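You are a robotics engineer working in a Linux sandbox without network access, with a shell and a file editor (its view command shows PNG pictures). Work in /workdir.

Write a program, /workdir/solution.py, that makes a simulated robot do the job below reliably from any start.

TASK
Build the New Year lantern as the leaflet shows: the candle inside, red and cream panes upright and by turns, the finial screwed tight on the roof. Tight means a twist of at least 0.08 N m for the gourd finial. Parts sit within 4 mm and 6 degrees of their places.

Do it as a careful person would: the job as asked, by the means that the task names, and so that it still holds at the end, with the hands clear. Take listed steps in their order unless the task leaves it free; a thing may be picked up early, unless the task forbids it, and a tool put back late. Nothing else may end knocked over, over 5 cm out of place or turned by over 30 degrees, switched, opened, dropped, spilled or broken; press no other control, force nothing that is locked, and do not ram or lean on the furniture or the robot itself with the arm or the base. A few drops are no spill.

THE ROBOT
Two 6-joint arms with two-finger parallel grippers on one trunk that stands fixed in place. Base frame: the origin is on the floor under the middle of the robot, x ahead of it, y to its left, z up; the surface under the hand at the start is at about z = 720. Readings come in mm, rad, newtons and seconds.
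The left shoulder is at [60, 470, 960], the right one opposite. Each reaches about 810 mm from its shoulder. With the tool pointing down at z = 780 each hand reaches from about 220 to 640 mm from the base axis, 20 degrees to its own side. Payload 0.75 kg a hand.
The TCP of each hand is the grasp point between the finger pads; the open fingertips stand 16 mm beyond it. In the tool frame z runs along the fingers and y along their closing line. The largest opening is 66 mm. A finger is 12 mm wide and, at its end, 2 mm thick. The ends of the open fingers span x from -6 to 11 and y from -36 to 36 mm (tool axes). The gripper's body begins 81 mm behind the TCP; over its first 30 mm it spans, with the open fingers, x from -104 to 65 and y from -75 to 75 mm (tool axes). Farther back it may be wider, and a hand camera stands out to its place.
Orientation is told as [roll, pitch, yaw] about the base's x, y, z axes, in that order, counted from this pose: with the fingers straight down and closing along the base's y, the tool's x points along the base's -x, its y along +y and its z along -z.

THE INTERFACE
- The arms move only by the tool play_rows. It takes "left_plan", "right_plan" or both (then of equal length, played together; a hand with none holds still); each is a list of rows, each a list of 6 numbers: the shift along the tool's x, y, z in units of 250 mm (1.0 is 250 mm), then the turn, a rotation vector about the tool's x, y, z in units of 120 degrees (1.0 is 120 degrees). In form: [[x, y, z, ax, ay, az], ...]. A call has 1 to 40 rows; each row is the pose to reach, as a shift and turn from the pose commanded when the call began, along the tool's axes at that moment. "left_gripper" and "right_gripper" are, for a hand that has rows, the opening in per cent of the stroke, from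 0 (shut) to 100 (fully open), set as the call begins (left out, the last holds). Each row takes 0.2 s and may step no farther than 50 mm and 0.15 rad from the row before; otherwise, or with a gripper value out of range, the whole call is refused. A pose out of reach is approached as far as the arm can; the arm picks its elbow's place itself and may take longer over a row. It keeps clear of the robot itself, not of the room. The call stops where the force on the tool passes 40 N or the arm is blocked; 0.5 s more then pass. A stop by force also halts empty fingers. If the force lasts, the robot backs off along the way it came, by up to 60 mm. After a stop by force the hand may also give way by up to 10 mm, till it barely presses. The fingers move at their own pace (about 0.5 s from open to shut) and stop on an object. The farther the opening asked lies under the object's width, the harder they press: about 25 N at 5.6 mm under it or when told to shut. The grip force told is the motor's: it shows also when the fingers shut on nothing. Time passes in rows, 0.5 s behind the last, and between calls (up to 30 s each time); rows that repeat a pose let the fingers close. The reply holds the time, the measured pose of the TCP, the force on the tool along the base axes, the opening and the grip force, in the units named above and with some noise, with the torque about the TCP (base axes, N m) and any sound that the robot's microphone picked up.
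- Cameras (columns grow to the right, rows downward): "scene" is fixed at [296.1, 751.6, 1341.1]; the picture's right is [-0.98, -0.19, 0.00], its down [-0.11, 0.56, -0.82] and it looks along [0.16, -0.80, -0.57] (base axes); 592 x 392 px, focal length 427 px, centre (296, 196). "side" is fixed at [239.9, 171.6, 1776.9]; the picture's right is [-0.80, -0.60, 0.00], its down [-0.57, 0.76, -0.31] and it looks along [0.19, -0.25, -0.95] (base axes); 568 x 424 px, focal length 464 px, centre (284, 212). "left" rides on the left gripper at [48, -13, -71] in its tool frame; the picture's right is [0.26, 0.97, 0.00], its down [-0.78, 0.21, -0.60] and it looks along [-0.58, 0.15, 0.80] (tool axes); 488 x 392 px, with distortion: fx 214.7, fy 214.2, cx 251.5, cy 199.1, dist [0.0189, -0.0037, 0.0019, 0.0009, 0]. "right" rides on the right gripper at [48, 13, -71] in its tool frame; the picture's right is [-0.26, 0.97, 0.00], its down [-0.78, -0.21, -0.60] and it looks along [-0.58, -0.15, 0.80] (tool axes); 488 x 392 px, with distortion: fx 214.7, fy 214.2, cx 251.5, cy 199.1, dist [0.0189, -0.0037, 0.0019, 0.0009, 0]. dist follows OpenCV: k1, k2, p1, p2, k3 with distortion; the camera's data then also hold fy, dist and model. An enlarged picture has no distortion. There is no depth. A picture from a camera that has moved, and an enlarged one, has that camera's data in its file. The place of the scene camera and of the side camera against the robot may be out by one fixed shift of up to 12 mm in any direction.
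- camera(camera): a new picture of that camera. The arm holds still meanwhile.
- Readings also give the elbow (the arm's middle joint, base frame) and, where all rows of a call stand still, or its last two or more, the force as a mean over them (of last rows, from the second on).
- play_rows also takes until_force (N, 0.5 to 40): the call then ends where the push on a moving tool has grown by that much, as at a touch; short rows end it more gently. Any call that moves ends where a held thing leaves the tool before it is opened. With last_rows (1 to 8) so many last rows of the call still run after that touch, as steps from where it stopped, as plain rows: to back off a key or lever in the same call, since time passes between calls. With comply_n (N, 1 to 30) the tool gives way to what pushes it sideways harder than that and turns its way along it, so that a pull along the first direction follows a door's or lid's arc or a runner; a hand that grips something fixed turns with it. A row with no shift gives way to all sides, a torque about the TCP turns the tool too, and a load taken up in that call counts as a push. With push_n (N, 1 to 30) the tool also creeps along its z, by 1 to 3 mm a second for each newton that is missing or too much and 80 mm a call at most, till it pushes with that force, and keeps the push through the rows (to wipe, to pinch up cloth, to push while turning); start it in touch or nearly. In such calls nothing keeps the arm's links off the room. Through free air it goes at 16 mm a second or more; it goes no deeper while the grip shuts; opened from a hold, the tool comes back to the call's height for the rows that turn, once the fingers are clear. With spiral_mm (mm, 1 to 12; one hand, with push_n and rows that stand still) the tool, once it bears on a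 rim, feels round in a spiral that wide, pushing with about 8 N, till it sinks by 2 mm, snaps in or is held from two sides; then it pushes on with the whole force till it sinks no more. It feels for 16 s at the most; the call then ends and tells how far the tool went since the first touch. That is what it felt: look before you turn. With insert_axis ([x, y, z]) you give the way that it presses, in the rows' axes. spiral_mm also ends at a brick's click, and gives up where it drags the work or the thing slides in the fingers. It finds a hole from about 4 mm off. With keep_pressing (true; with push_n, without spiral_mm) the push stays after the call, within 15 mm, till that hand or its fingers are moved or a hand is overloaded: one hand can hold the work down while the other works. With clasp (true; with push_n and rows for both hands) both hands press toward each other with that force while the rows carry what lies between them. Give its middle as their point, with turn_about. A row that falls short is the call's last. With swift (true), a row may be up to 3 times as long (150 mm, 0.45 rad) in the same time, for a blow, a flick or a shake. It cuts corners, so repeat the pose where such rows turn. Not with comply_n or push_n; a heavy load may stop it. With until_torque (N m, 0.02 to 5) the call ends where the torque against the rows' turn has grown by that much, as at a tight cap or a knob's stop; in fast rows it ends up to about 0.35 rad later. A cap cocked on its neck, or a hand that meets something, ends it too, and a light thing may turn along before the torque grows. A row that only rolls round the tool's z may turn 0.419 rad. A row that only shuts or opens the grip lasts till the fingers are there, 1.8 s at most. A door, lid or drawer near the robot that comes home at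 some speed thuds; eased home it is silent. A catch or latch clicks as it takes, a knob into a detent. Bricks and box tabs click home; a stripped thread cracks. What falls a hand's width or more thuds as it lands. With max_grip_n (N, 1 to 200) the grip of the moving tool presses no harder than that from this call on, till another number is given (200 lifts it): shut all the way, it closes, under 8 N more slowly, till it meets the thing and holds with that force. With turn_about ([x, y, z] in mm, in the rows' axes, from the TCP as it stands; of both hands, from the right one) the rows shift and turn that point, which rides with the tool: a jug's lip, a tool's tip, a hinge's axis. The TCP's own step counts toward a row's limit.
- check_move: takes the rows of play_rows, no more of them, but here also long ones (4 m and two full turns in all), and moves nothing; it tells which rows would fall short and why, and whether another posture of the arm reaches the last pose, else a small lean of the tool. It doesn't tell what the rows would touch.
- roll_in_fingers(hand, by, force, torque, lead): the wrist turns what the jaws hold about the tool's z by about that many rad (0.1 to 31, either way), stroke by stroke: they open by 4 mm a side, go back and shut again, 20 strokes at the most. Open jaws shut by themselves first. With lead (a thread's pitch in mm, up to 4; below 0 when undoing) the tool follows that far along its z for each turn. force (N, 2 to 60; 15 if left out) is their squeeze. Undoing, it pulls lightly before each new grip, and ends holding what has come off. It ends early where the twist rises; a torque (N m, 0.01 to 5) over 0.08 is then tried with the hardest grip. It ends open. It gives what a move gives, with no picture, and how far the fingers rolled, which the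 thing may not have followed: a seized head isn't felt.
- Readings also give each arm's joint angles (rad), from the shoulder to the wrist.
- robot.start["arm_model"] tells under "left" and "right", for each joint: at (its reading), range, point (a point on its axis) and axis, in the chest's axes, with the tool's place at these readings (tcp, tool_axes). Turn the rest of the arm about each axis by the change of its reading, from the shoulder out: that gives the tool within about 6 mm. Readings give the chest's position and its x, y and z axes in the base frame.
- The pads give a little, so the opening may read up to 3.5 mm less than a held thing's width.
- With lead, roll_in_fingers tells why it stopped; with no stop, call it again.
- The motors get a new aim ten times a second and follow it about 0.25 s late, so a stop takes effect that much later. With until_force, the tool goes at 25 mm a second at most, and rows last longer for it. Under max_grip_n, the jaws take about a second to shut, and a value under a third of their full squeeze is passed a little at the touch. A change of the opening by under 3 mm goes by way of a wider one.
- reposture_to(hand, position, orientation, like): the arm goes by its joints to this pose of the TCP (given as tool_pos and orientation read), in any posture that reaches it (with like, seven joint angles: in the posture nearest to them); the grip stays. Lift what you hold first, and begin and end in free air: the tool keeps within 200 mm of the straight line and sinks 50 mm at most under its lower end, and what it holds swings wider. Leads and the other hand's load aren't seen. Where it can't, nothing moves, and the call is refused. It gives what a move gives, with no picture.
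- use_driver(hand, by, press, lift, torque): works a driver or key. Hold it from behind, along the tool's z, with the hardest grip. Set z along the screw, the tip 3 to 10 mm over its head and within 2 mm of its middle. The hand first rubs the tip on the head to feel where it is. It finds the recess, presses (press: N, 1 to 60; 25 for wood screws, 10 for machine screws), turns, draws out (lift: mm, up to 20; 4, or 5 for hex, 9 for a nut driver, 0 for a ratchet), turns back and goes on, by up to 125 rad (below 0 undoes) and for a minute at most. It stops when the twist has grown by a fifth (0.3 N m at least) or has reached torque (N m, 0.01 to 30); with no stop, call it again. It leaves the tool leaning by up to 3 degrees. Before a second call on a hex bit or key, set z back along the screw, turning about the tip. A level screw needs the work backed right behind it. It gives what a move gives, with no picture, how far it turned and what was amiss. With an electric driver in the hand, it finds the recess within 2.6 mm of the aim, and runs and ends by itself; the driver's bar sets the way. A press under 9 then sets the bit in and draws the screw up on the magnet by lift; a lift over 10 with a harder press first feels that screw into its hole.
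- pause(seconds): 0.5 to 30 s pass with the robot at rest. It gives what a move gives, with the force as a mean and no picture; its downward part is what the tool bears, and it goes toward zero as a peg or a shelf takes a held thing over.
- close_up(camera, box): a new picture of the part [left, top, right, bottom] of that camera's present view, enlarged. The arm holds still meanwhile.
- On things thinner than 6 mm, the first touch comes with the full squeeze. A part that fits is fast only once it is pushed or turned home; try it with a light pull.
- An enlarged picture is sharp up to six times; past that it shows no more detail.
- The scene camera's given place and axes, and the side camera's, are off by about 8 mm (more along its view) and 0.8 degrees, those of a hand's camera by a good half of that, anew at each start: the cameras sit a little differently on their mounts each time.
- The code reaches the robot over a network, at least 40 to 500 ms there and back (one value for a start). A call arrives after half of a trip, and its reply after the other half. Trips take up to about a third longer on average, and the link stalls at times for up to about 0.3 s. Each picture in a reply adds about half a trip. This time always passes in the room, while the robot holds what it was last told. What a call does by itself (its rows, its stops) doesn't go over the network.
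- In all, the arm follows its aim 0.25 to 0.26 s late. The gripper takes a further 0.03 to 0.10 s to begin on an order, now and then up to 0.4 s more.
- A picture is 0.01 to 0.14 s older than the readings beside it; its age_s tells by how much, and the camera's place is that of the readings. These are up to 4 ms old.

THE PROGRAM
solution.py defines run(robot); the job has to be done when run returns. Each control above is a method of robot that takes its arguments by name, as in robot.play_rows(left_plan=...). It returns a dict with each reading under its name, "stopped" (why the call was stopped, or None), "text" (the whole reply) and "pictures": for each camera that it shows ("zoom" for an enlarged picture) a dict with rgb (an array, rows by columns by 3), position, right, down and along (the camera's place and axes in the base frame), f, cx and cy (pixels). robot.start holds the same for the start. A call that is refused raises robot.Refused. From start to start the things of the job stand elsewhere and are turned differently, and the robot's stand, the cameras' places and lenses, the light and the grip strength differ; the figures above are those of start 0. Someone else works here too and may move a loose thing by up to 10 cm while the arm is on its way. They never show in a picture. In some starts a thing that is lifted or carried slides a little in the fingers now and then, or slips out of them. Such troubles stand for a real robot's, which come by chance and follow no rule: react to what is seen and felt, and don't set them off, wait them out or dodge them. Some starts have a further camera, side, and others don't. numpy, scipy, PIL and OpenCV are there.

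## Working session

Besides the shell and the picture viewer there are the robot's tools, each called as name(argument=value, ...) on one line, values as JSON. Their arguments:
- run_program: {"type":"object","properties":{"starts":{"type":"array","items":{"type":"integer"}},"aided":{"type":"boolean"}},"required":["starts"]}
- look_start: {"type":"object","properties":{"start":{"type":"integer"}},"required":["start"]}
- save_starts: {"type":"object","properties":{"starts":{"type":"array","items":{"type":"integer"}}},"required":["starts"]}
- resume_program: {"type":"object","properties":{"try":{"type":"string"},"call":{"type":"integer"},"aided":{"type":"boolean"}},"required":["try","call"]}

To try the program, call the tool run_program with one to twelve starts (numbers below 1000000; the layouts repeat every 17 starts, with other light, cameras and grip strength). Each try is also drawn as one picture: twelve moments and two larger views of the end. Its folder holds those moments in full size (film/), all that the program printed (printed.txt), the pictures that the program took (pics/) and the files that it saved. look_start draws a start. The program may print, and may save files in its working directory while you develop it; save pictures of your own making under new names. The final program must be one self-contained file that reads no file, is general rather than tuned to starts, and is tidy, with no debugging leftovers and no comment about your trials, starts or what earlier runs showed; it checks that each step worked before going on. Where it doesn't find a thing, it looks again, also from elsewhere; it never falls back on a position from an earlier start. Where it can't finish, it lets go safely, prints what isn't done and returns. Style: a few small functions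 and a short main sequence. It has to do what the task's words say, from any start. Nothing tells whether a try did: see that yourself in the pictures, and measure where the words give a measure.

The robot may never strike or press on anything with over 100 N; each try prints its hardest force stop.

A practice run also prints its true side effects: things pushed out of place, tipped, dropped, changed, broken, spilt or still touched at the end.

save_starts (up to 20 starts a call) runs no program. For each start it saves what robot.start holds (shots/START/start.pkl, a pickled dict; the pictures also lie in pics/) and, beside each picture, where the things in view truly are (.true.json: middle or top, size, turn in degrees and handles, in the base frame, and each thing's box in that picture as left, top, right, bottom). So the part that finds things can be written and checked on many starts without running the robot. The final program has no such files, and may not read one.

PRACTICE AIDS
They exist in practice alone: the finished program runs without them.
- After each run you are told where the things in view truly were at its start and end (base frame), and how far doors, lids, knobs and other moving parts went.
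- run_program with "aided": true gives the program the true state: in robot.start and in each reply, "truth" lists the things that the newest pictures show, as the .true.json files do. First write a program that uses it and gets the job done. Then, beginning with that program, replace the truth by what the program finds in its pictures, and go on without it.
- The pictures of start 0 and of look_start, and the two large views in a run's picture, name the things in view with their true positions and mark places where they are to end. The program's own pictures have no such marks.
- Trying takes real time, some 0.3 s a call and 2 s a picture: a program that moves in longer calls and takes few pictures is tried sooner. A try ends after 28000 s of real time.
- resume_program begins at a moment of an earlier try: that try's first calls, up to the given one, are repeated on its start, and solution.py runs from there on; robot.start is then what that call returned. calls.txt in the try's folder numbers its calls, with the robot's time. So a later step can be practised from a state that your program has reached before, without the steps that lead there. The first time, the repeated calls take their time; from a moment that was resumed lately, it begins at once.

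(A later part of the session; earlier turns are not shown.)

```bash
cd /workdir; cat src/g_moves.py
```

```text
# ---------------------------------------------------------------- getting about

LIMB = solid_shape(lathe([(40, -20), (40, FORE)], 8))


class Cell(Scene):
    """Moves the arms so that they keep clear of the things and of each other."""

    def bodies(self, arm, T, opening=None):
        q = arm.joints(T)
        forearm = arm.links.stand.T @ pose(forward(q)[2][2], spin(q[0] * Z) @ spin((q[1] + q[2]) * Y))
        return [(arm.shape(opening), T), (LIMB, forearm)]

    def clearance(self, arm, T, opening=None, ignore=None, loaded=False):
        other = self.other(arm)
        own = self.bodies(arm, T, opening) + ([(arm.held.shape, T @ arm.held.T)] if loaded and arm.held else [])
        rest = [(t.shape, t.pose, 0) for t in self.things if t.found and t is not arm.held and t is not ignore]
        rest += [(shape, P, 15) for shape, P in self.bodies(other, other.pose)] + [(TRUNK, pose(), 8)]
        gap = min(shape.gap(obstacle, inv(S) @ P) - margin for shape, S in own for obstacle, P, margin in rest)
        if loaded:
            gap = min([gap] + [apply(S, shape.cloud)[:, 2].min() - TABLE - 20 for shape, S in own])
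        return gap

    def choose(self, arm, poses, rise=0.0, opening=None, ignore=None, room=15.0, extra=0.0):
        """The cost and index of the easiest of these tool poses that keeps clear, also when raised."""
        costs = [max(arm.strain(T), arm.strain(raised(T, rise))) for T in poses]
        costs, best = np.array(costs) + extra, (np.inf, None)
        for i in np.argsort(costs):
            if costs[i] >= best[0]:
                break
            gap = self.clearance(arm, poses[i], opening, ignore)
            cost = costs[i] + 1.5 * max(1 - gap / room, 0)
            if gap > room / 8 and cost < best[0]:
                best = cost, i
        return best

    def home(self, arm):
        return arm.radial(np.array([300, 380 * arm.sign, 1030.0]), 25 * DEG)

    def routes(self, arm, A, B):
        top, home = max(A[2, 3], B[2, 3]), self.home(arm)
        yield arm.arc(A, B)
        for via in [], [home]:
            for rise in 0, 35, 70, 110, 160:
                vias = [raised(A, top + rise - A[2, 3])] + via + [raised(B, top + rise - B[2, 3])]
                for k in 0, -1:
                    while arm.strain(vias[k]) > 2.0 and vias[k][2, 3] > (A, B)[k][2, 3] + 10:
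                        vias[k] = raised(vias[k], -10)
                legs = [arm.arc(a, b) for a, b in zip(vias, vias[1:])]
                yield arm.line(A, vias[0]) + sum(legs, []) + arm.line(vias[-1], B)

    def room_on(self, arm, path, opening, least):
        """The least clearance on a path, checked the more often the tighter it is; it gives up under least."""
        room, last, stride = np.inf, arm.pose, 6
        for T in (arm.tool(q) for a, b in zip(path, path[1:]) for q in np.linspace(a, b, 7)[1:]):
            gone = between(last, T)
            if room > least and length(gone[:3]) + 150 * length(gone[3:]) > stride:
                gap = self.clearance(arm, T, opening, loaded=True)
                room, last, stride = min(room, gap), T, max(gap - 14, 5)
        return room

    def route(self, arm, B, opening):
        """The first route to B that has room, or the roomiest."""
        A, best = arm.pose, (-np.inf, None)
        wide = max(arm.width, opening or 0)
        wanted = min(17, *(self.clearance(arm, T, wide, loaded=True) - 3 for T in (A, B)))
        for path in self.routes(arm, A, B):
            best = max(best, (self.room_on(arm, path, wide, best[0]), path), key=lambda route: route[0])
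            if best[0] >= wanted:
                break
        if best[0] < min(wanted, 2):
            raise Trouble('no free way for the %s arm' % arm.side)
        return best[1]

    def travel(self, arm, B, opening=None):
        """Goes to B through free air; after a stop it rises a little and sets out anew."""
        for _ in range(3):
            stopped = arm.follow(self.route(arm, B, opening), opening)
            if arm.held:
                self.loosen(arm, 2)
            if not stopped:
                return
            arm.glide(raised(arm.pose, 25))
        raise Trouble('the %s arm was stopped on its way' % arm.side)

    def withdraw(self):
        for arm in self.arms:
            if not within(self.home(arm), arm.pose, doubt(20, 6)):
                self.travel(arm, self.home(arm))

    def loosen(self, arm, amount):
        """Allows for a held thing having slid in the fingers."""
        arm.held.blur(amount * doubt([1.0, 0.12, 1.0], [0.25, 1.5, 0.4]), pose(PAD))

    def vantage(self, arm, point, distance, tilt=30, turn=0):
        """The tool's pose that shows a point just beyond the fingertips; angles in degrees."""
        T = arm.radial(point, tilt * DEG, turn * DEG)
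        return T @ pose(-apply(arm.camera.T, distance * unit(np.array([0, -0.45, 1]))))

    def view(self, arm, point, distance, tilt=30, turn=0, room=30.0):
        """Goes to look at a point, as nearly as it can from this distance and direction; tells whether it could."""
        ways = [(d, t, a) for d in (0, 30, 60, 100) for t in (0, -12, 12, 24) for a in (0, -20, 20, -40, 40)]
        poses = [self.vantage(arm, point, distance + d, tilt + t, turn + a) for d, t, a in ways]
        _, i = self.choose(arm, poses, 0, 66, room=room, extra=np.abs(ways) @ [0.006, 0.015, 0.01])
        if i is not None:
            self.travel(arm, poses[i], 66)
        return i is not None
```

```bash
cd /workdir; sed -n 1,420p src/h_job.py
```

```text
# ---------------------------------------------------------------- taking and setting down

LOOKOUTS = {'base': [(450, 0, 740), (330, 0, 740)],
            'candle': [(590, 300, 730), (540, 200, 730), (620, 400, 730)],
            'post': [(450, 290, 790), (450, 210, 790), (450, 390, 790)],
            'red pane': [(470, -315, 780), (470, -240, 780), (470, -400, 780)],
            'roof': [(600, -340, 750), (620, -220, 750)],
            'finial': [(660, 220, 730), (660, 100, 730), (680, 340, 730)]}
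LOOKOUTS.update({'crown': LOOKOUTS['candle'], 'cream pane': LOOKOUTS['red pane']})
Plan = namedtuple('Plan', 'cost arm grasp goal')


def clear_of(thing, G):
    """How far to rise from grasp G till the fingertips are well over the thing."""
    return thing.shape.cloud[:, 2].max() + 25 - apply(G, PAD)[2]


class Hands(Cell):
    """Takes things and sets them in, steering by what the cameras see."""

    def find(self, arm, kinds, points=()):
        """Looks round, from one direction after another, till no thing of these kinds is missing."""
        for tilt, turn in (25, 0), (25, 30), (25, -30), (8, 0):
            for point in [*points, *LOOKOUTS[kinds[0].name]]:
                if self.missing(*kinds) and self.view(arm, np.array(point, float), 340, tilt, turn):
                    self.search(arm, kinds)
        if self.missing(*kinds):
            raise Trouble('the %s was not found' % self.missing(*kinds)[0].kind.name)

    def find_again(self, arm, thing):
        """Looks for a thing that is not where it was expected."""
        thing.found = False
        self.find(arm, [thing.kind], [(*thing.pose[:2, 3], TABLE + 30)])

    def spot(self, arm, thing):
        """Whether a look finds a thing where it was last seen, or a little off; if not, it is sought."""
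        for amount, askew in (1, thing.kind.askew / 2), (5, 3 * bool(thing.rack)):
            thing.blur(doubt([amount, amount, 0.2], [askew, askew, amount * (thing.kind.turns < ROUND)]))
            if self.look(arm, thing):
                return True
        self.find_again(arm, thing)
        return False

    def attempt(self, action, arm, thing, *details):
        """Tells whether an action with a thing worked; finds the thing again if it slips out."""
        try:
            return action(arm, thing, *details)
        except Slipped:
            arm.held = None
            thing.hang(None)
            self.find_again(arm, thing)
            return False

    def persist(self, action, arm, thing, *details):
        if not any(self.attempt(action, arm, thing, *details) for _ in range(7)):
            raise Trouble('the %s could not be put in its place' % thing.kind.name)

    def settle(self, arm, target, near, tries=4, free=True):
        """Brings the hand, or what it holds, near a pose, going by the readings."""
        moving = arm.held or arm.hand
        for attempt in range(tries):
            if within(target, moving.pose, near * (1 + attempt / 8)) or arm.glide(target @ inv(moving.pose) @ arm.pose, free=free):
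                break

    def steer(self, arm, host, target, watch, near):
        """Settles and looks by turns, till a look confirms the pose in the host's axes."""
        for attempt in range(5):
            self.settle(arm, host.pose @ target, near * (1 + attempt / 8 if attempt else 3))
            if not watch():
                return False
            if within(host.pose @ target, (arm.held or arm.hand).pose, near * (1.2 + attempt / 6)):
                return True
        return False

    def plan_grasp(self, arm, thing, grasps, goals, rise):
        """The easiest grasp, in the thing's axes, that also lets it be set down at one of the goals."""
        best, opening = Plan(np.inf, arm, None, None), thing.kind.opening
        for G in grasps:
            ways = [S @ G for S in thing.alike()]
            camera_low = max(TABLE + 60 - (thing.pose @ G @ arm.camera.T)[2, 3], 0) / 15
            cost, i = self.choose(arm, [thing.pose @ way for way in ways], 50, opening, thing, extra=camera_low)
            if cost < best.cost:
                ends = [goal @ way for goal in goals for way in ways]
                more, j = self.choose(arm, ends, rise, opening, thing)
                if cost + more < best.cost:
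                    best = Plan(cost + more, arm, ways[i], ends[j] @ inv(ways[i]))
        return best

    def take(self, arm, thing, plan, lift=45.0):
        """Tells whether the thing hangs in the fingers; if not, they are open and clear of it."""
        if plan.cost == np.inf:
            raise Trouble('the %s is out of reach' % thing.kind.name)
        self.travel(arm, thing.pose @ raised(plan.grasp, clear_of(thing, plan.grasp)), thing.kind.opening)
        if not self.spot(arm, thing):
            return False
        if self.steer(arm, thing, plan.grasp, lambda: self.look(arm, thing), doubt([1.5, 1.0, 1.5], 1.5)):
            arm.grip(0)
            if any(abs(arm.width + 1 - width) < 3 for width in thing.kind.widths) and self.lift(arm, thing, plan.grasp, lift):
                return True
        self.let_go(arm, thing)
        return False

    def lift(self, arm, thing, G, height):
        """Lifts the thing between the shut fingers and sees how it lies in them."""
        if thing.parent is None:
            thing.origin = thing.pose
        thing.put(arm.hand, inv(G), doubt(0.15, 0.2))
        arm.held, thing.rack = thing, None
        self.loosen(arm, 1.5)
        arm.glide(raised(arm.pose, height))
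        if self.see_held(arm):
            return True
        arm.glide(raised(arm.pose, -height), free=False)
        return False

    def see_held(self, arm):
        """Whether a look finds the held thing, also if it has slid far."""
        if self.look(arm, arm.held):
            return True
        self.loosen(arm, 6)
        return bool(self.look(arm, arm.held))

    def let_go(self, arm, thing):
        if arm.held:
            arm.held = None
            thing.hang(None)
        arm.grip(thing.kind.opening)
        arm.glide(raised(arm.pose, clear_of(thing, inv(thing.pose) @ arm.pose)))

    def set_down(self, arm, place):
        thing = arm.held
        arm.glide(raised(place, -1.5) @ inv(thing.T), 4, free=False)
        self.let_go(arm, thing)
        thing.expect(place, 3, 2 * (thing.kind.turns < ROUND))

    def put_back(self, arm):
        """Returns the held thing to where it was taken."""
        thing = arm.held
        self.travel(arm, raised(thing.origin, 45) @ inv(thing.T))
        self.see_held(arm)
        self.settle(arm, raised(thing.origin, 25), doubt([0.8, 0.8, 3], 1.0))
        self.set_down(arm, thing.origin)
        thing.rack = thing.kind.rack

    def plan_shift(self, arm, thing, grasps, spot, extra):
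        """The easiest way to stand a thing at another spot on the table."""
        goals = [pose((*spot[:2], TABLE)) @ turned(yaw * DEG) for yaw in range(0, 360 // thing.kind.turns, 15)]
        plan = self.plan_grasp(arm, thing, grasps, goals, 40)
        return plan._replace(cost=plan.cost + extra)

    def stand(self, arm, thing):
        """Sets the held thing down where it hangs, and sees that it stands there."""
        self.see_held(arm)
        self.set_down(arm, pose((*thing.pose[:2, 3], TABLE)) @ turned(heading(thing.pose[:, 0])))
        self.view(arm, thing.pose[:3, 3], 280)
        self.spot(arm, thing)

    def slide(self, arm, thing, plan):
        """Moves a thing in a straight line, just over the table."""
        if self.take(arm, thing, plan, 3):
            arm.glide(raised(plan.goal, 3) @ inv(thing.T), 16)
            self.stand(arm, thing)

    def carry(self, arm, thing, plan):
        if self.take(arm, thing, plan, 90):
            self.travel(arm, raised(plan.goal, 40) @ inv(thing.T))
            self.stand(arm, thing)

    def watch(self, arm, host, in_doubt=False):
        """Finds the held thing and its host with both cameras; in doubt, the other hand's goes first."""
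        for again in in_doubt, True, True:
            eyes = [self.other(arm), arm] if again else [arm, self.other(arm)]
            seen = [t for eye in eyes for t in self.look(eye, arm.held, host, wide=eye is not arm)]
            if arm.held not in seen:
                self.loosen(arm, 5)
            elif host not in seen:
                self.base.blur(doubt([6, 6, 0], [0, 0, 3]))
            else:
                return True
        raise Trouble('the %s is not where it should be' % (host if arm.held in seen else arm.held).kind.name)

    def bring(self, arm, host, seat):
        """Carries the held thing to just over its seat; gives the seat, turned as suits the arm."""
        thing, (depth, _, rise) = arm.held, WAY_IN[arm.held.kind.name]
        seats = [seat @ S for S in thing.alike()]
        _, i = self.choose(arm, [host.pose @ S @ inv(thing.T) for S in seats], rise, thing.kind.opening)
        if i is None:
            raise Trouble('the place for the %s is out of reach' % thing.kind.name)
        self.travel(arm, host.pose @ raised(seats[i], rise) @ inv(thing.T))
        self.watch(arm, host)
        if rise > depth + 15:
            self.settle(arm, host.pose @ raised(seats[i], rise - 3), doubt([2.0, 2.0, 5], 1.5))
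            arm.glide(host.pose @ raised(seats[i], depth + 10) @ inv(thing.T))
        return seats[i]

    def set_in(self, arm, host, seat):
        """Lowers the held thing into its seat, till it stands on the floor of it."""
        depth, slack, _ = WAY_IN[arm.held.kind.name]
        for _ in range(4):
            self.steer(arm, host, raised(seat, depth + 4), lambda: self.watch(arm, host), doubt([slack / 2] * 2 + [2.5], 1.0))
            if self.lower(arm, host, seat, depth):
                return self.settle(arm, host.pose @ raised(seat, -1), doubt([1.2, 1.2, 2], 1.5), 2, free=False)
            arm.glide(host.pose @ raised(seat, depth + 12) @ inv(arm.held.T))
            self.loosen(arm, 2)
            host.blur(doubt([0.5, 0.5, 0], [0, 0, 0.3]))
            self.watch(arm, host, in_doubt=True)
        raise Trouble('the %s does not go in' % arm.held.kind.name)

    def lower(self, arm, host, seat, depth):
        """Goes down in stages for as long as the held thing follows; tells whether it got home."""
        for height in [depth - 7] * (depth > 10) + [-1]:
            arm.glide(host.pose @ raised(seat, height) @ inv(arm.held.T), 4, free=False)
            if between(host.pose @ seat, arm.held.pose)[2] > max(height, 0) + 3.5:
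                return False
        return True

    def inspect(self, arm, thing, host):
        """Whether either camera finds a thing in its seat."""
        thing.put(host, thing.seat, doubt([0.7, 0.7, 1.0], [1.5, 1.5, 0.7]))
        self.base.blur(doubt([0.3, 0.3, 0], [0, 0, 0.2]))
        return thing in self.look(arm, thing, host) + self.look(self.other(arm), thing, host, wide=True)

    def straighten(self, arm, pane, G):
        """Opens the fingers from grasp G on a pane in its slot and, while it leans, nudges it upright with one."""
        arm.grip(7.5)
        arm.grip(pane.kind.opening)
        for _ in range(4):
            seen = self.inspect(arm, pane, self.base)
            foot, slant = between(pane.seat, pane.T)[[0, 4]]
            if not seen or abs(slant) < 1.3 * DEG:
                return
            for shift in -np.sign(slant) * (arm.width / 2 - 2.5), 0:
                arm.glide(self.base.pose @ pane.seat @ pose((foot + shift) * X) @ G, 3)

    def leave(self, arm, thing, host, seat):
        """Lets go of a thing in its seat; tells whether it is seen to sit well there."""
        arm.held, thing.seat, thing.tries, G = None, seat, thing.tries + 1, inv(thing.T)
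        thing.hang(host)
        if thing in self.all(RED, CREAM):
            self.straighten(arm, thing, G)
        self.let_go(arm, thing)
        return self.inspect(arm, thing, host) and thing.sits()


# ---------------------------------------------------------------- the steps

SITE = pose((290, -72, TABLE))   # where both arms reach all round the lantern
STROKE = 2.7                     # how far the wrist may roll either way
HOME = 69.8                      # the finial's height in the roof's axes when it is screwed down
TIGHT = 0.12                     # N m, beyond the wrist's own friction


class Job(Hands):
    def __init__(self, robot):
        super().__init__(robot)
        self.base, self.candle, self.crown, self.roof, self.finial = self.all(BASE, CANDLE, CROWN, ROOF, FINIAL)

    def get_ready(self):
        """Calibrates each hand on its fingers and on the base, and finds the parts."""
        for arm in self.arms:
            arm.anchor()
            self.look_at_fingers(arm)
        for arm in self.right, self.left:
            self.travel(arm, self.home(arm))
        trays = {self.right: [[RED, CREAM], [ROOF]], self.left: [[POST], [CANDLE, CROWN]]}
        for arm in self.right, self.left:
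            self.travel(arm, arm.radial(np.array([300, 160 * arm.sign, 1000.0]), 22 * DEG))
            self.look(arm, self.base) if self.base.found else self.search(arm, [BASE])
            self.find(arm, [BASE])
            for distance, tilt, turn in (330, 45, -25), (300, 20, 30):
                self.view(arm, self.base.pose[:3, 3], distance, tilt, turn)
                self.look(arm, self.base)
            for kinds in trays[arm]:
                self.find(arm, kinds)
            self.withdraw()

    def strain_on_way(self, plan):
        if plan.cost == np.inf:
            return np.inf
        return max(strain(q) for q in plan.arm.line(self.base.pose @ plan.grasp, plan.goal @ plan.grasp))

    def draw_base_near(self):
        """Slides the base to the site; from far out, in stages and with the nearer arm."""
        for _ in range(8):
            if apart(self.base.pose, SITE) < 15:
                return
            self.withdraw()
            start, way = self.base.pose[:3, 3], (SITE - self.base.pose)[:3, 3]
            plans = [self.plan_shift(arm, self.base, BASE.grasps, start + share * way, 6 * (1 - share) + (arm is self.left))
                     for arm in self.arms for share in (1, 0.6, 0.35, 0.2)]
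            plan = min(plans, key=lambda plan: plan.cost + 0.2 * self.strain_on_way(plan))
            self.attempt(self.slide, plan.arm, self.base, plan)
        raise Trouble('the base could not be drawn near')

    def observe(self, arm, height):
        if not self.view(arm, self.base.pose[:3, 3] + height * Z, 360, 48):
            raise Trouble('there is no place to watch from')

    def fit_in(self, arm, thing, host, seat):
        rise = WAY_IN[thing.kind.name].rise
        if not thing.done and self.take(arm, thing, self.plan_grasp(arm, thing, thing.kind.grasps, [host.pose @ seat], rise)):
            place = self.bring(arm, host, seat)
            self.set_in(arm, host, place)
            thing.done = self.leave(arm, thing, host, place)
        return thing.done

    def fill(self, arm, kind, seats):
        """Fits the parts of a kind into the base: the seats far from the arm first, and the parts near the base."""
        for seat in sorted(seats, key=lambda seat: -apart(self.base.pose @ seat, arm.shoulder)):
            there = [t for t in self.all(kind) if apart(t.pose, self.base.pose @ seat) < 15]
            waiting = sorted((t for t in self.all(kind) if not t.done), key=lambda t: 2 * t.pose[0, 3] + abs(t.pose[1, 3]))
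            self.persist(self.fit_in, arm, (there + waiting)[0], self.base, seat)

    def put_candle(self):
        self.observe(self.right, 40)
        self.persist(self.fit_in, self.left, self.candle, self.base, pose(20.2 * Z))

    def put_posts(self):
        self.fill(self.left, POST, [turned(k * SIXTH) @ pose((SOCKET, 0, 21)) for k in range(6)])

    def put_panes(self):
        self.observe(self.left, 70)
        slots = [turned((k + 0.5) * SIXTH) @ pose((SLOT, 0, 20)) for k in range(6)]
        self.fill(self.right, RED, slots[::2])
        self.fill(self.right, CREAM, slots[1::2])

    def put_crown(self):
        self.observe(self.right, 130)
        self.persist(self.fit_in, self.left, self.crown, self.base, pose(148 * Z))

    def put_roof(self):
        self.observe(self.left, 150)
        self.persist(self.fit_in, self.right, self.roof, self.crown, pose(9 * Z))

    def from_above(self, spot):
        """How hard it is for the right hand to take the finial from straight above at a spot."""
        return self.choose(self.right, [pose(spot) @ S @ FROM_ABOVE[0] for S in self.finial.alike()], 50, FINIAL.opening, self.finial)[0]

    def fetch_finial(self):
        """Brings the finial to where the right hand can take it from straight above."""
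        self.travel(self.right, self.home(self.right))
        self.find(self.left, [FINIAL])
        spots = [self.base.pose[:3, 3] + spin(a * DEG * Z) @ (r * X) for r in (168, 183) for a in (-14, -7, 0, 7)]
        for _ in range(7):
            self.withdraw()
            if self.from_above(self.finial.pose[:3, 3]) < 4:
                return
            plans = [self.plan_shift(self.left, self.finial, grasps, spot, extra + self.from_above(spot))
                     for grasps, extra in ((FINIAL.grasps, 0), (BY_THE_KNOB, 2)) for spot in spots]
            self.attempt(self.carry, self.left, self.finial, min(plans, key=lambda plan: plan.cost))
        raise Trouble('the finial could not be fetched')

    def start_finial(self, arm, finial):
        """Sets the finial on the stud and gives it its first turn."""
        seat = pose(77 * Z)
        if not self.take(arm, finial, self.plan_grasp(arm, finial, FROM_ABOVE, [self.roof.pose @ seat], 20)):
            return False
        seat = self.bring(arm, self.roof, seat)
        self.steer(arm, self.roof, raised(seat, 7), lambda: self.watch(arm, self.roof), doubt([0.6, 0.6, 2], 0.7))
        arm.glide(self.roof.pose @ raised(seat, -3) @ inv(finial.T), 3, free=False)
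        arm.held = None
        finial.put(self.roof, raised(seat, -1), doubt([0.5, 0.5, 1.5], 1.0))
        arm.roll(STROKE - arm.links.read[5], until_torque=0.1)
        return self.finial_height(arm) < seat[2, 3]

    def finial_height(self, arm):
        """Opens the fingers and sees how high the finial sits on the roof."""
        arm.grip(36)
        for amount in 1, 3, 8:
            self.finial.blur(doubt([0.2, 0.2, 1], [0.3, 0.3, 0]))
            self.roof.blur(doubt([0.3, 0.3, 0.1], [0.1, 0.1, 1.5]))
            self.base.blur(amount * doubt([0.7, 0.7, 0], [0, 0, 1.5]))
            seen = self.look(self.other(arm), self.finial, self.roof, self.crown, wide=True) + self.look(arm, self.finial, self.roof)
            if self.finial in seen and self.roof in seen:
                return self.finial.T[2, 3]
        arm.glide(raised(arm.pose, 50))
        raise Slipped('the finial is not on the roof')

    def wind_back(self, arm):
        """Turns the open hand back for a new stroke and centres it on the finial."""
        arm.roll(-STROKE - arm.links.read[5])
        turn = turned(heading((inv(self.roof.pose) @ arm.pose)[:3, 1]) - np.pi / 2)
        self.settle(arm, self.roof.pose @ raised(turn @ FROM_ABOVE[0], self.finial.T[2, 3]), doubt([0.8, 0.8, 2], 0.7))

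    def screw_down(self, arm, finial):
        """Turns the finial stroke by stroke till it is home, and on till the twist shows that it is tight."""
        for _ in range(16):
            low = finial.T[2, 3] < HOME + 1.4
            self.wind_back(arm)
            idle = arm.twist(5 if low else 1)
            arm.grip(0)
            arm.roll(STROKE - arm.links.read[5], 0.15 if low else 0.4, until_torque=0.06)
            tight = low and any(arm.twist(3) - idle > TIGHT for _ in range(16) if arm.links.read[5] < STROKE - 0.1)
            if self.finial_height(arm) < HOME + 0.7 and tight:
                return True
        return False

    def put_finial(self):
        self.observe(self.left, 200)
        self.persist(self.start_finial, self.right, self.finial)
        tight = self.attempt(self.screw_down, self.right, self.finial)
        self.let_go(self.right, self.finial)
        if not tight:
            raise Trouble('the finial does not get tight')
        if not (self.roof.sits() and self.crown.sits()):
            raise Trouble('the roof has shifted')

    def carry_out(self, step):
        """Tells whether a step worked; if not, it says why and empties the hands."""
        try:
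            step()
            return True
        except (Trouble, self.robot.Refused) as trouble:
            print('%s: %s' % (step.__name__, trouble))
        for arm in (arm for arm in self.arms if arm.held):
            thing = arm.held
            try:
                self.put_back(arm)
```

```bash
cd /workdir; sed -n 420,430p src/h_job.py; cat src/i_run.py; cat src/f_look.py
```

```text
                self.put_back(arm)
            except (Trouble, self.robot.Refused):
                arm.held = None
                thing.hang(None)
                arm.glide(raised(arm.pose, TABLE - thing.pose[2, 3]), until_force=15)
                self.let_go(arm, thing)
        return False


def run(robot):
    job = Job(robot)
    steps = [job.get_ready, job.draw_base_near, job.put_candle, job.put_posts, job.put_panes,
             job.put_crown, job.put_roof, job.fetch_finial, job.put_finial]
    while steps and (job.carry_out(steps[0]) or job.carry_out(steps[0])):
        steps.pop(0)
    job.carry_out(job.withdraw)
    print('Not done: ' + ', '.join(step.__name__ for step in steps) if steps else 'The lantern is built.')


# ---------------------------------------------------------------- the things of the job

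def grasp(point, tilt, yaw=0.0):
    """The tool's pose in a thing's axes, with the pads at this point; angles in degrees."""
    return pose(point) @ turned(yaw * DEG) @ turned(np.pi - tilt * DEG, Y) @ pose(-PAD)


# turns: how many turns about its axis look alike; skin: points that show its tint; floor: how high over
# the table it waits; askew: by how many degrees it may lean there; rack: what hides its foot there;
# widths: what the shut fingers may measure on it.
Kind = namedtuple('Kind', 'name shape turns tint skin floor askew rack widths opening grasps')
ROUND = 24
RACK = solid_shape(block([-10, 10], [-28, 28], [-5, 15.5]))
TRUNK = solid_shape(block([40, 180], [-420, 420], [TABLE, 838]))
BASE = Kind('base', base_shape(), 6, 'red', circle(38, 19, 12), 0, 0.2, None, [13.8], 28,
            [grasp((x, y, 30), tilt) for y in (-SLOT, SLOT) for x, tilt in ((5, 25), (5, 35), (0, 43), (-7, 48))])
CANDLE = Kind('candle', candle_shape(), ROUND, 'pale', lathe([(10, 25), (10, 45)], 4), 5, 0.4, None, [38], 58,
              [grasp((0, 0, 40), tilt) for tilt in (20, 30)])
POST = Kind('post', post_shape(), ROUND, 'red', block([0], [0], range(40, 130, 15)), 6, 0.6, RACK, [11], 25,
            [grasp((0, 0, 113), tilt) for tilt in (25, 30)])
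RED = Kind('red pane', pane_shape(True), 2, 'red', block([0], [-17, 17], [75, 90, 105]), 5, 2.5, RACK, [5], 22,
           [grasp((0, 0, 106), tilt, 90) for tilt in (0, 12, -12, 25, -25)])
CREAM = RED._replace(name='cream pane', shape=pane_shape(False), tint='pale')
CROWN = Kind('crown', crown_shape(), 6, 'red', circle(63, 9, 12), 13, 4, None, [11.8], 28,
             [grasp((4, y, 10), tilt) for y in (-SLOT, SLOT) for tilt in (22, 30)])
ROOF = Kind('roof', roof_shape(), 6, 'red', circle(40, 28, 12), 5, 1, None, [23.4], 40,
            [grasp((0, 0, 63), tilt, yaw) for tilt in (5, 15, 22) for yaw in (0, 20, 40)])
FINIAL = Kind('finial', finial_shape(), ROUND, 'gold', lathe([(5, 6), (5, 16)], 4), 3, 0.5, None, [24.6, 15], 42,
              [grasp((0, 0, 11), tilt) for tilt in (30, 38, 44, 49)])
# depth: how deep a kind's seat is; slack: from how far off it finds it; rise: from how high it comes down.
Way = namedtuple('Way', 'depth slack rise')
WAY_IN = {'candle': Way(7, 1.6, 22), 'post': Way(17, 1.8, 32), 'red pane': Way(18, 1.6, 156), 'cream pane': Way(18, 1.6, 156),
          'crown': Way(17, 2.5, 32), 'roof': Way(9, 2.0, 24), 'finial': Way(4, 1.2, 19)}
BY_THE_KNOB = [grasp((0, 0, 31), tilt) for tilt in range(46, 59, 3)]   # the finial where it stands far out
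FROM_ABOVE = [grasp((-PAD[0], 0, 10), 0)]   # the finial on the axis about which the wrist rolls


class Thing(Frame):
    def __init__(self, known, kind):
        super().__init__(known, None, pose(), doubt(0, 0))
        self.kind, self.shape, self.found, self.rack = kind, kind.shape, False, None
        self.origin, self.seat, self.tries, self.done = None, None, 0, False

    def expect(self, T, shift, turn):
        """Sets it standing about there."""
        askew = self.kind.askew
        self.put(None, T, doubt([shift, shift, 1.0 if self.kind is BASE else 3.0], [askew, askew, turn]))

    def sits(self):
        """Whether it sits straight, its foot and middle near their places; a further try may be less exact."""
        points, turn = [0 * Z, self.shape.ball[0][2] * Z], between(self.seat, self.T)[3:]
        off = np.linalg.norm(apply(self.T, points) - apply(self.seat, points), axis=1).max()
        return off < min(2.4 + 0.4 * self.tries, 4.0) and length(turn * [1, 1, self.kind.turns < ROUND]) < 5 * DEG

    def alike(self):
        return [turned(k * 2 * np.pi / self.kind.turns) for k in range(self.kind.turns)]


def model_noise(shape, T):
    """How far a fit may be off for the model's own errors: most along the line of sight."""
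    middle, size = shape.ball
    sight = inv(T)[:3, 3] - middle
    A = adjoint(pose(middle)) * doubt(0.12, 8 / size)
    depth = np.r_[sight * 0.22 / size, 0, 0, 0]
    return A @ A.T + np.outer(depth, depth)


class Scene:
    """The arms and the things, and what the hand cameras tell of them."""
    GOOD = 0.45

    def __init__(self, robot):
        self.robot, self.known = robot, Filter()
        self.left, self.right = self.arms = [Arm(robot, self.known, side) for side in ('left', 'right')]
        kinds = [BASE, CANDLE] + 6 * [POST] + 3 * [RED] + 3 * [CREAM] + [CROWN, ROOF, FINIAL]
        self.things = [Thing(self.known, kind) for kind in kinds]

    def all(self, *kinds):
        return [thing for thing in self.things if thing.kind.name in [kind.name for kind in kinds]]

    def other(self, arm):
        return self.right if arm is self.left else self.left

    def blockers(self, arm, thing=None):
        """What may hide a thing from this arm's camera, in the camera's axes."""
        eye, other = inv(arm.camera.pose), self.other(arm)
        bodies = [(arm.shape(case=False), arm.pose, 0.8), (other.shape(), other.pose, 2.0), (TRUNK, pose(), 2.0)]
        bodies += [(t.shape, t.pose, 0.3) for t in self.things if t.found and t is not thing]
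        bodies += [(thing.rack, thing.pose, 0.0)] if thing and thing.rack else []
        return [(shape, eye @ T, grow) for shape, T, grow in bodies]

    def zoom(self, arm, *things):
        """An enlarged picture of where the things are expected; None if that is out of view."""
        corners, full = [], np.array([488, 392])
        for thing in things:
            T, _, spread = self.known.relate(arm.camera, thing)
            points = apply(T, thing.shape.cloud)
            uv = [251, 199] + 216 * points[:, :2] / np.maximum(points[:, 2:], 1)
            uv = uv[((uv > 0) & (uv < full)).all(1)]
            stray = np.sqrt(np.trace(spread[:3, :3]) + np.trace(spread[3:, 3:]) * thing.shape.ball[1] ** 2)
            margin = 6 + 216 * stray / np.linalg.norm(points, axis=1).mean()
            corners += [uv.min(0) - margin, uv.max(0) + margin] if len(uv) > 10 else []
        if not corners:
            return None
        low, high = np.clip([np.min(corners, 0), np.max(corners, 0)], 0, full)
        size = full * max(((high - low) / full).max(), 0.2)
        corner = np.clip((low + high - size) / 2, 0, full - size)
        return arm.picture(np.r_[corner, corner + size])

    def measure(self, arm, view, thing, least=GOOD):
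        """Fits the thing in a picture and, if that fits well, learns from it. Gives the score."""
        T, _, spread = self.known.relate(arm.camera, thing)
        noise = model_noise(thing.shape, T)
        found, score, info = track(view, thing.shape, T, spread + noise, self.blockers(arm, thing))
        if score >= least:
            self.known.correct(arm.camera, thing, found, info, noise)
        return score

    def look(self, arm, thing, *beside, wide=False):
        """Lists which are seen, of a thing and those beside it; wide makes room for them in the picture."""
        view = self.zoom(arm, thing, *beside[:wide * len(beside)])
        return [t for t in (*beside, thing) if view and self.measure(arm, view, t) >= self.GOOD]

    def look_at_fingers(self, arm):
        """Finds how the camera sits on the hand."""
        view, noise = arm.picture(), np.diag(doubt(0.2, 0.3) ** 2)
        T, _, spread = self.known.relate(arm.camera, arm.hand)
        found, score, info = track(view, arm.shape(case=False), T, spread + noise, ())
        if score >= self.GOOD:
            self.known.correct(arm.camera, arm.hand, found, info, noise)
        return score >= self.GOOD

    def guesses(self, arm, view, kind):
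        """Poses on the table where the picture has a kind's tint and outline, the likeliest first."""
        eye, blockers, best = inv(arm.camera.pose), self.blockers(arm), []
        grid = np.mgrid[190:850:2.5, -560:560:2.5, :1].reshape(3, -1).T + (TABLE + kind.floor) * Z
        grid = grid[view.shows(apply(eye, grid + kind.shape.ball[0])) & (apply(eye, grid)[:, 2] < 600)]
        grid = grid[view.tint(kind.tint, apply(eye, grid[:, None] + kind.skin)).mean(1) > 0.5]
        yaws = {ROUND: [0], 6: range(0, 60, 5), 2: [0]}[kind.turns]
        patch = (grid[:, :2] // 35) @ [1000, 1]
        for spots in (grid[patch == p] for p in np.unique(patch)):
            scored = []
            for T in (pose(spots.mean(0)) @ turned(yaw * DEG) for yaw in yaws):
                hiding = blockers + ([(kind.rack, eye @ T, 0.0)] if kind.rack else [])
                line = Outline(view, kind.shape, eye @ T, hiding, 1 + len(kind.shape.rows) // 300)
                if line.amount > kind.shape.ball[1] * 1.3:
                    steps = np.c_[apply(inv(T), spots), 0 * spots]
                    scores = sweep(view, line, eye @ T, steps, 2 if kind.shape.ball[1] > 85 else 1)
                    scored.append((scores.max(), T @ nudge(steps[scores.argmax()])))
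            best += sorted(scored, key=lambda guess: -guess[0])[:1]
        return sorted(best, key=lambda guess: -guess[0])

    def confirm(self, arm, thing, T):
        """Looks closely whether the thing stands about there, and takes it in if so."""
        thing.rack = thing.kind.rack
        thing.put(arm.camera, inv(arm.camera.pose) @ T, doubt([4, 4, 2], [thing.kind.askew + 0.4] * 2 + [3]))
        view = self.zoom(arm, thing)
        if view is None:
            return False
        start, _, spread = self.known.relate(arm.camera, thing)
        start, score, _ = track(view, thing.shape, start, spread, self.blockers(arm, thing))
        if score < self.GOOD or view.tint(thing.kind.tint, apply(start, thing.kind.skin)).mean() < 0.5:
            return False
        thing.expect(T, 40, 20 * (thing.kind.turns < ROUND))
        T, _, spread = self.known.relate(arm.camera, thing)
        noise = model_noise(thing.shape, start)
        found, score, info = fit(view, thing.shape, start, T, spread + noise, self.blockers(arm, thing))
        twin = any(t.found and apart(t.pose, arm.camera.pose @ found) < 20 for t in self.things if t.parent is None)
        thing.found = score >= self.GOOD + 0.05 and not twin
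        if thing.found:
            self.known.correct(arm.camera, thing, found, info, noise)
        return thing.found

    def taken(self, arm, kind, T):
        """Whether things already found stand there, or in front of it."""
        skin, eye = apply(T, kind.skin), arm.camera.pose[:3, 3]
        hidden = np.zeros(len(skin), bool)
        for t in (t for t in self.things if t.found):
            hidden |= t.shape.hides(apply(inv(t.pose), skin), apply(inv(t.pose), eye), 2.0)
        return hidden.mean() > 0.45

    def search(self, arm, kinds):
        """Looks for the missing things of these kinds from where the hand is, near ones first."""
        view, eye, misses = arm.picture(), arm.camera.pose[:3, 3], 0
        guesses = [(score - length(T[:3, 3] - eye) / 400, kind, T) for kind in kinds if self.missing(kind)
                   for score, T in self.guesses(arm, view, kind) if score > 0.35]
        for _, kind, T in sorted(guesses, key=lambda guess: -guess[0]):
            if misses < 4 and self.missing(kind) and not self.taken(arm, kind, T):
                misses += not self.confirm(arm, self.missing(kind)[0], T)

    def missing(self, *kinds):
        return [thing for thing in self.all(*kinds) if not thing.found]
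```

```bash
cd /workdir; cat src/b_parts.py; cat dev/x_fin.py; cat dev/t_knock.py; cat dev/t_fin.py; cat dev/offline.py
```

```text
# ---------------------------------------------------------------- the parts and the gripper

SOCKET = 70.0          # from the lantern's axis to a post
SLOT = 60.62           # from the lantern's axis to a pane
PAD = np.array([3.0, 0, 10])   # the middle of the finger pads in the tool's axes


def base_shape():
    s = Shape()
    s.solid(lathe([(86, 13.6), (86, 19.4)], 6))
    for k in range(6):
        corner, side = turned(k * SIXTH), turned((k + 0.5) * SIXTH)
        s.solid(apply(corner, lathe([(8.34, 19.4), (8.34, 38)], 24, (SOCKET, 0))), above(20))
        s.mark(apply(corner, circle(4.11, 38, 16, (SOCKET, 0))), sign=-1, weight=2)
        for wall in (SLOT - 6.89, SLOT + 3.89):
            s.solid(apply(side, block([wall, wall + 3], [-25.1, 25.1], [19.4, 34.44])),
                    lambda a, b: min(a[2], b[2]) > 20, weight=0.5)
    s.mark(circle(23.22, 26.8), sign=1)
    s.mark(circle(19.75, 26.8), sign=-1)
    return s


def candle_shape():
    s = Shape(2)
    s.solid(lathe([(19, 0), (19, 52.5)]))
    s.solid(lathe([(1.8, 52.5), (4.65, 59.2), (0.6, 73)], 12), upright, weight=2)
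    return s


def post_shape():
    s = Shape(2)
    for end in pose(), pose((0, 0, 144), spin(np.pi * X)):
        for profile in [(1.9, 0), (3.76, 4.5), (3.76, 17)], [(6.2, 17), (6.2, 25), (5, 27)]:
            level = apply(end, profile[0][1] * Z)[2]
            s.solid(apply(end, lathe(profile, 16)), lambda a, b: upright(a, b) or abs(a[2] - level) < 0.01)
        s.solid(apply(end, lathe([(5, 27), (6.14, 30), (5.42, 33)], 16)), upright)
    s.solid(lathe([(5.42, 33), (5.42, 111)], 16), upright, weight=0.6)
    return s


def pane_shape(coins):
    s = Shape()
    s.solid(block([-2.5, 2.5], [-24.85, 24.85], [0, 124]))
    for face in (turned(way) @ pose((2.5, 0, 0), np.c_[Y, Z, X]) for way in (0, np.pi)):
        frames = [(21.6, 16, 120, 1)] + [(18.65, 20.4, 116.8, 1), (17.6, 21.5, 115.7, -1)] * coins
        for y, low, high, sign in frames:
            corners = [[-y, low, 0], [y, low, 0], [y, high, 0], [-y, high, 0]]
            s.mark(apply(face, corners), face[:3, 2], sign=sign, weight=0.6 if coins else 1)
        for radius, z in [(8.7, 95), (12.5, 71.5), (8.7, 48.1)] * coins:
            s.mark(apply(face, circle(radius, 0, 24, (0, z))), face[:3, 2], sign=1)
    return s


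def crown_shape():
    s = Shape()
    for k in range(6):
        corner, side = turned(k * SIXTH), turned((k + 0.5) * SIXTH)
        s.solid(apply(corner, lathe([(9.2, 0), (9.2, 18)], 24, (SOCKET, 0))))
        s.mark(apply(corner, circle(5, 18, 16, (SOCKET, 0))), sign=-1, weight=2)
        tab = np.vstack([block([78], [-2.7, 2.7], [3, 12.4]), block([92.2], [-2.7, 2.7], [7.3, 16.7])])
        s.solid(apply(corner, tab), weight=0.4)
        s.solid(apply(side, block([SLOT - 5.9, SLOT + 5.9], [-29, 29], [1.3, 17.8])), lambda a, b: length(a - b) > 20)
    return s


def roof_shape():
    s = Shape()
    tiers = [(88, 13), (57.5, 22.8), (34.7, 35.1), (14, 54.8)]
    s.solid(lathe([(60, 0), (60, 13)], 6), None)
    s.mark(circle(*tiers[0], 6))
    for low, high in zip(tiers, tiers[1:]):
        s.solid(lathe([low, high], 6), None)
        for k in range(6):
            for way in -1, 1:
                rib = apply(turned(k * SIXTH), [[r, 0.77 * way, z + 1] for r, z in (low, high)])
                s.line(*rib[::way], Z, Z, sign=1, weight=0.5)
    s.solid(lathe([(11.7, 54.8), (11.7, 68.6)], 24), above(56), weight=2)
    s.solid(lathe([(3, 68.6), (3, 80), (2, 81)], 12), above(70), weight=2)
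    return s


def finial_shape():
    s = Shape(1.5)
    s.solid(lathe([(12.3, 0), (12.3, 17.7), (6.3, 24.7)], 24))
    s.solid(lathe([(6.3, 24.7), (8.1, 31.5), (1.5, 37.5)], 16), upright)
    return s


@lru_cache(None)
def gripper_shape(opening, camera_side=0):
    """The hand in the tool's axes; with a camera_side (1 or -1), the camera's case too."""
    s = Shape(2)
    for way in -1, 1:
        def finger(points):
            return (points + [0, opening / 2, 0]) * [1, way, 1]
        wedge = np.vstack([block([-1.8, 8.2], [-0.1, 1.55], [15.45]), block([-22.2, 18.6], [5.75, 27], [-39.4])])
        s.solid(finger(wedge), above(0), sign=-1)
        knuckle = [block([-22, 22], [6, 28], [-39.4]), block([-27, 33], [7, 30], [-47, -66]), block([-24, 24], [9, 40], [-95])]
        s.solid(finger(np.vstack(knuckle)), None)
    s.solid(np.vstack([block([-26, 22], [-75, 75], [-81, -105]), block([-35, 30], [-25, 25], [-81, -215])]), None)
    s.solid(block([-104, -35], [-23, 23], [-88, -132]), None)
    if camera_side:
        s.solid(block([30, 65], [2 * camera_side, 26 * camera_side], [-68, -94]), None)
    return s


def solid_shape(points):
    s = Shape()
    s.solid(points, None)
    return s

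GIVE = np.array([0, 1.5, 1.3, 0, 0, 0]) / 1e3
def bear(self, force):
    q, start = self.links.read, inverse(inv(self.shoulder) @ self.command)
    goal = q + Links.load(q) * (force * GIVE - self.sag + self.play * [0, force > 0, 0, 0, 0, 0])
    T = self.pose
    self.send([self.shoulder @ forward(c)[0] for c in np.linspace(start, goal, 5)[1:]])
    r = self.reply
    log('    grip bear', force, 'moved', six(between(T, self.pose)), 'force', r['right_ft_force'], 'torque', r['right_wrist_torque'], 'w', self.width)
Arm.bear = bear

def explore(self):
    arm, finial = self.right, self.finial
    self.observe(self.left, 200)
    seat = pose(77 * Z)
    assert self.take(arm, finial, self.plan_grasp(arm, finial, FROM_ABOVE, [self.roof.pose @ seat], 20))
    seat = self.bring(arm, self.roof, seat)
    self.steer(arm, self.roof, raised(seat, 7), lambda: self.watch(arm, self.roof), doubt([0.6, 0.6, 2], 0.7))
    arm.glide(self.roof.pose @ raised(seat, -1) @ inv(finial.T), 3, free=False)
    arm.held = None
    finial.put(self.roof, raised(seat, -1), doubt([0.5, 0.5, 1.5], 1.0))
    arm.bear(8)
    arm.roll(0.7, 0.1)
    arm.bear(0)
    self.finial_height(arm)
    def note(tag):
        r = arm.reply; t = _TRUTH['last']; g = lambda k: [x for x in t if k in x['name']]; b = g('base')[0]
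        log('NOTE', tag, 'q6 %.3f lag %.1f' % (arm.links.read[5], 1e3 * wrap(inverse(inv(arm.shoulder) @ arm.command)[5] - arm.links.read[5])), 'tz', r['right_wrist_torque'][2], 'fz', r['right_ft_force'][2], 'z %.1f' % apply(inv(self.roof.pose), arm.pose[:3, 3])[2],
            'crown', (g('crown')[0]['yaw'] - b['yaw'] + 30) % 60 - 30, (np.array(g('crown')[0]['centre']) - b['centre']).astype(int).tolist(), 'panes', [int(p['tilt']) for p in g('pane')], r['stopped'])
    def still(n=4):
        for i in range(n):
            arm.note(self.robot.pause(seconds=0.5)); note('  pause')
    FROM_ABOVE[0] = grasp((-PAD[0], 0, 12.5), 0)
    for _ in range(12):
        low = finial.T[2, 3] < HOME + 1.4
        self.wind_back(arm)
        arm.grip(0)
        arm.bear(8); note('borne')
        stop = False
        while not stop and arm.links.read[5] < STROKE - 0.05:
            arm.roll(min(STROKE - arm.links.read[5], 1.9 if low else 9), 0.05 if low else 0.4, until_torque=0.05); stop = arm.reply['stopped']; note('stroke')
        arm.bear(0)
        self.finial_height(arm)
        if stop and low: break
    dump(self)
    for force, limit in (20, 0.09), (12, 0.09):
        self.wind_back(arm)
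        for i in range(6): arm.roll(0.02); note('idle')
        still()
        arm.grip(0); arm.bear(force); note('borne')
        arm.roll(0.38, 0.01, until_torque=limit); note('slow stop')
        arm.bear(0); note('eased'); self.finial_height(arm)
    self.wind_back(arm); arm.grip(0); arm.bear(20)
    for i in range(14): arm.roll(0.02); note('up')
    still()
    for i in range(34): arm.roll(-0.02); note('down')
    arm.bear(0); self.finial_height(arm)
    self.let_go(arm, finial)
Job.explore = explore

def run(robot):
    job = restore(Spy(robot), STATE)
    log('STEP put_finial')
    steps(job, ['explore', 'withdraw'])
import sys
sys.path.insert(0,'/workdir/dev')
from offline import *
from drift import moves
np.set_printoptions(precision=2,suppress=True,linewidth=200)
for run,n in [('023_start12',248),('023_start13',252),('023_start11',256),('023_start1',339),('023_start10',347)]:
    ns=sorted(int(f.split('_')[-1][:-4]) for f in glob.glob('runs/%s/state_*.pkl'%run)); k=[x for x in ns if x<n][-1]
    s=restore(run,k); m=[m for m in moves(run) if m['n']==n-1][0]; arm=s.right
    print(run,k,len(m['path']),m['held'])
    arm.links.read=m['q0']; arm.width=3.8
    T0=arm.pose
    pane=min(s.all(RED,CREAM),key=lambda t:apart(t.pose,T0))
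    pane.put(arm.hand,inv(T0)@raised(pane.pose,45),doubt(1,1)); arm.held=pane
    B=arm.tool(arm.links.true(m['path'][-1]))
    print('ends',s.clearance(arm,T0,3.8,loaded=True),s.clearance(arm,B,3.8,loaded=True), 'left at',s.left.pose[:3,3])
    for T in T0,B:
        own=s.bodies(arm,T,3.8)+[(pane.shape,T@pane.T)]
        rest=[(t.shape,t.pose,0,t.kind.name) for t in s.things if t is not pane]+[(sh,P,15,'other%d'%i) for i,(sh,P) in enumerate(s.bodies(s.left,s.left.pose))]+[(TRUNK,pose(),8,'trunk')]
        print(sorted((round(sh.gap(o,inv(S)@P)-mg,1),i,nm) for i,(sh,S) in enumerate(own) for o,P,mg,nm in rest)[:3])
    print([round(s.room_on(arm,p,3.8,-np.inf),1) for p in s.routes(arm,T0,B)])
import sys
sys.path.insert(0,'/workdir/dev')
from offline import *
from drift import moves
np.set_printoptions(precision=2,suppress=True,linewidth=200)
s=restore('023_start1',476) if 0 else restore('023_start1',491); arm=s.left
M=[m for m in moves('023_start1') if 483<=m['n']<=488 and m['side']=='left']
for m in M:
    print(m['n']+1,len(m['path']))
    for q in m['path'][::max(1,len(m['path'])//8)]:
        T=arm.tool(arm.links.true(q))
        g=[(round(sh.gap(t.shape,inv(S)@t.pose),1),i,t.kind.name) for t in s.things[:-1] for i,(sh,S) in enumerate(s.bodies(arm,T,42))]
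        print('  ',T[:3,3].round(),sorted(g)[:2])
s=restore('023_start12',448); arm=s.left; print(s.base.pose[:3,3])
s.right.links.read=s.right.links.reading(s.right.joints(s.home(s.right)))
for x in (430,450,470,490,510):
  for y in (-150,-130,-110,-90,-70,-50,-30):
    spot=np.array([x,y,720.]); fa=s.from_above(spot)
    if fa>6: continue
    out=[]
    for name,grasps in (('body',FINIAL.grasps),('knob',BY_THE_KNOB)):
      best=[]
      for G in grasps:
        for S in s.finial.alike():
            T=pose(spot)@S@G; c=max(arm.strain(T),arm.strain(raised(T,45)))
            if c<3: best.append((round(min(s.clearance(arm,raised(T,h),42,s.finial) for h in (0,22,45))),round(c,1),round(180-lean(G)/DEG)))
      out.append((name,sorted(best)[::-1][:2]))
    print(x,y,'above %.1f'%fa,out)
import sys,glob,pickle,time,json
sys.path.insert(0,'/workdir/dev')
for _p in sorted(glob.glob('/workdir/src/*.py')): exec(open(_p).read())
from sheet import *
np.set_printoptions(precision=2,suppress=True,linewidth=200)
def six(e): return '%s %s' % (e[:3].round(1), (e[3:] / DEG).round(1))
class Fake:
    Refused=KeyError
    def close_up(s,camera,box):
        p=dict(s.pic); k=488/(box[2]-box[0])
        if k!=1:
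            M=np.array([[k,0,-box[0]*k+(k-1)/2],[0,k,-box[1]*k+(k-1)/2]]); p['rgb']=cv2.warpAffine(p['rgb'],M,(488,392),flags=cv2.INTER_CUBIC)
            p['f']*=k; p['cx']=(p['cx']-box[0])*k; p['cy']=(p['cy']-box[1])*k
        return {'pictures':{'zoom':p}}
def pic(run,n):
    f=zooms('/workdir/runs/'+run)[n]; p=json.load(open(f+'.json')); p['rgb']=np.ascontiguousarray(cv2.imread(f+'.png')[:,:,::-1]); return p
def restore(run,n):
    st=pickle.load(open('/workdir/runs/%s/state_%d.pkl'%(run,n),'rb')); robot=Fake(); robot.start=st['start']; s=Job(robot); F=s.known.frames
    s.known.P = st['P']; s.__dict__.update(st['extra'])
    for f, d in zip(F, st['frames']):
        f.__dict__.update(d)
        if 'parent' in d: f.parent = None if d['parent'] is None else F[d['parent']]
    for t, (found, rack) in zip(s.things, st['things']): t.found, t.rack = found, t.kind.rack if rack else None
    for t, d in zip(s.things, st.get('more', ())): t.__dict__.update(d)
    for a, d in zip(s.arms, st['arms']):
        a.__dict__.update(d); a.held = None if d['held'] is None else F[d['held']]
    return s
def true_things(n):
    out={}
    for f in glob.glob('/workdir/shots/%d/**/*.true.json'%(n%17),recursive=True):
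        d=json.load(open(f))
        for t in (d if isinstance(d,list) else d['things']): out[tuple(t['centre'])]=t
    return list(out.values())
```

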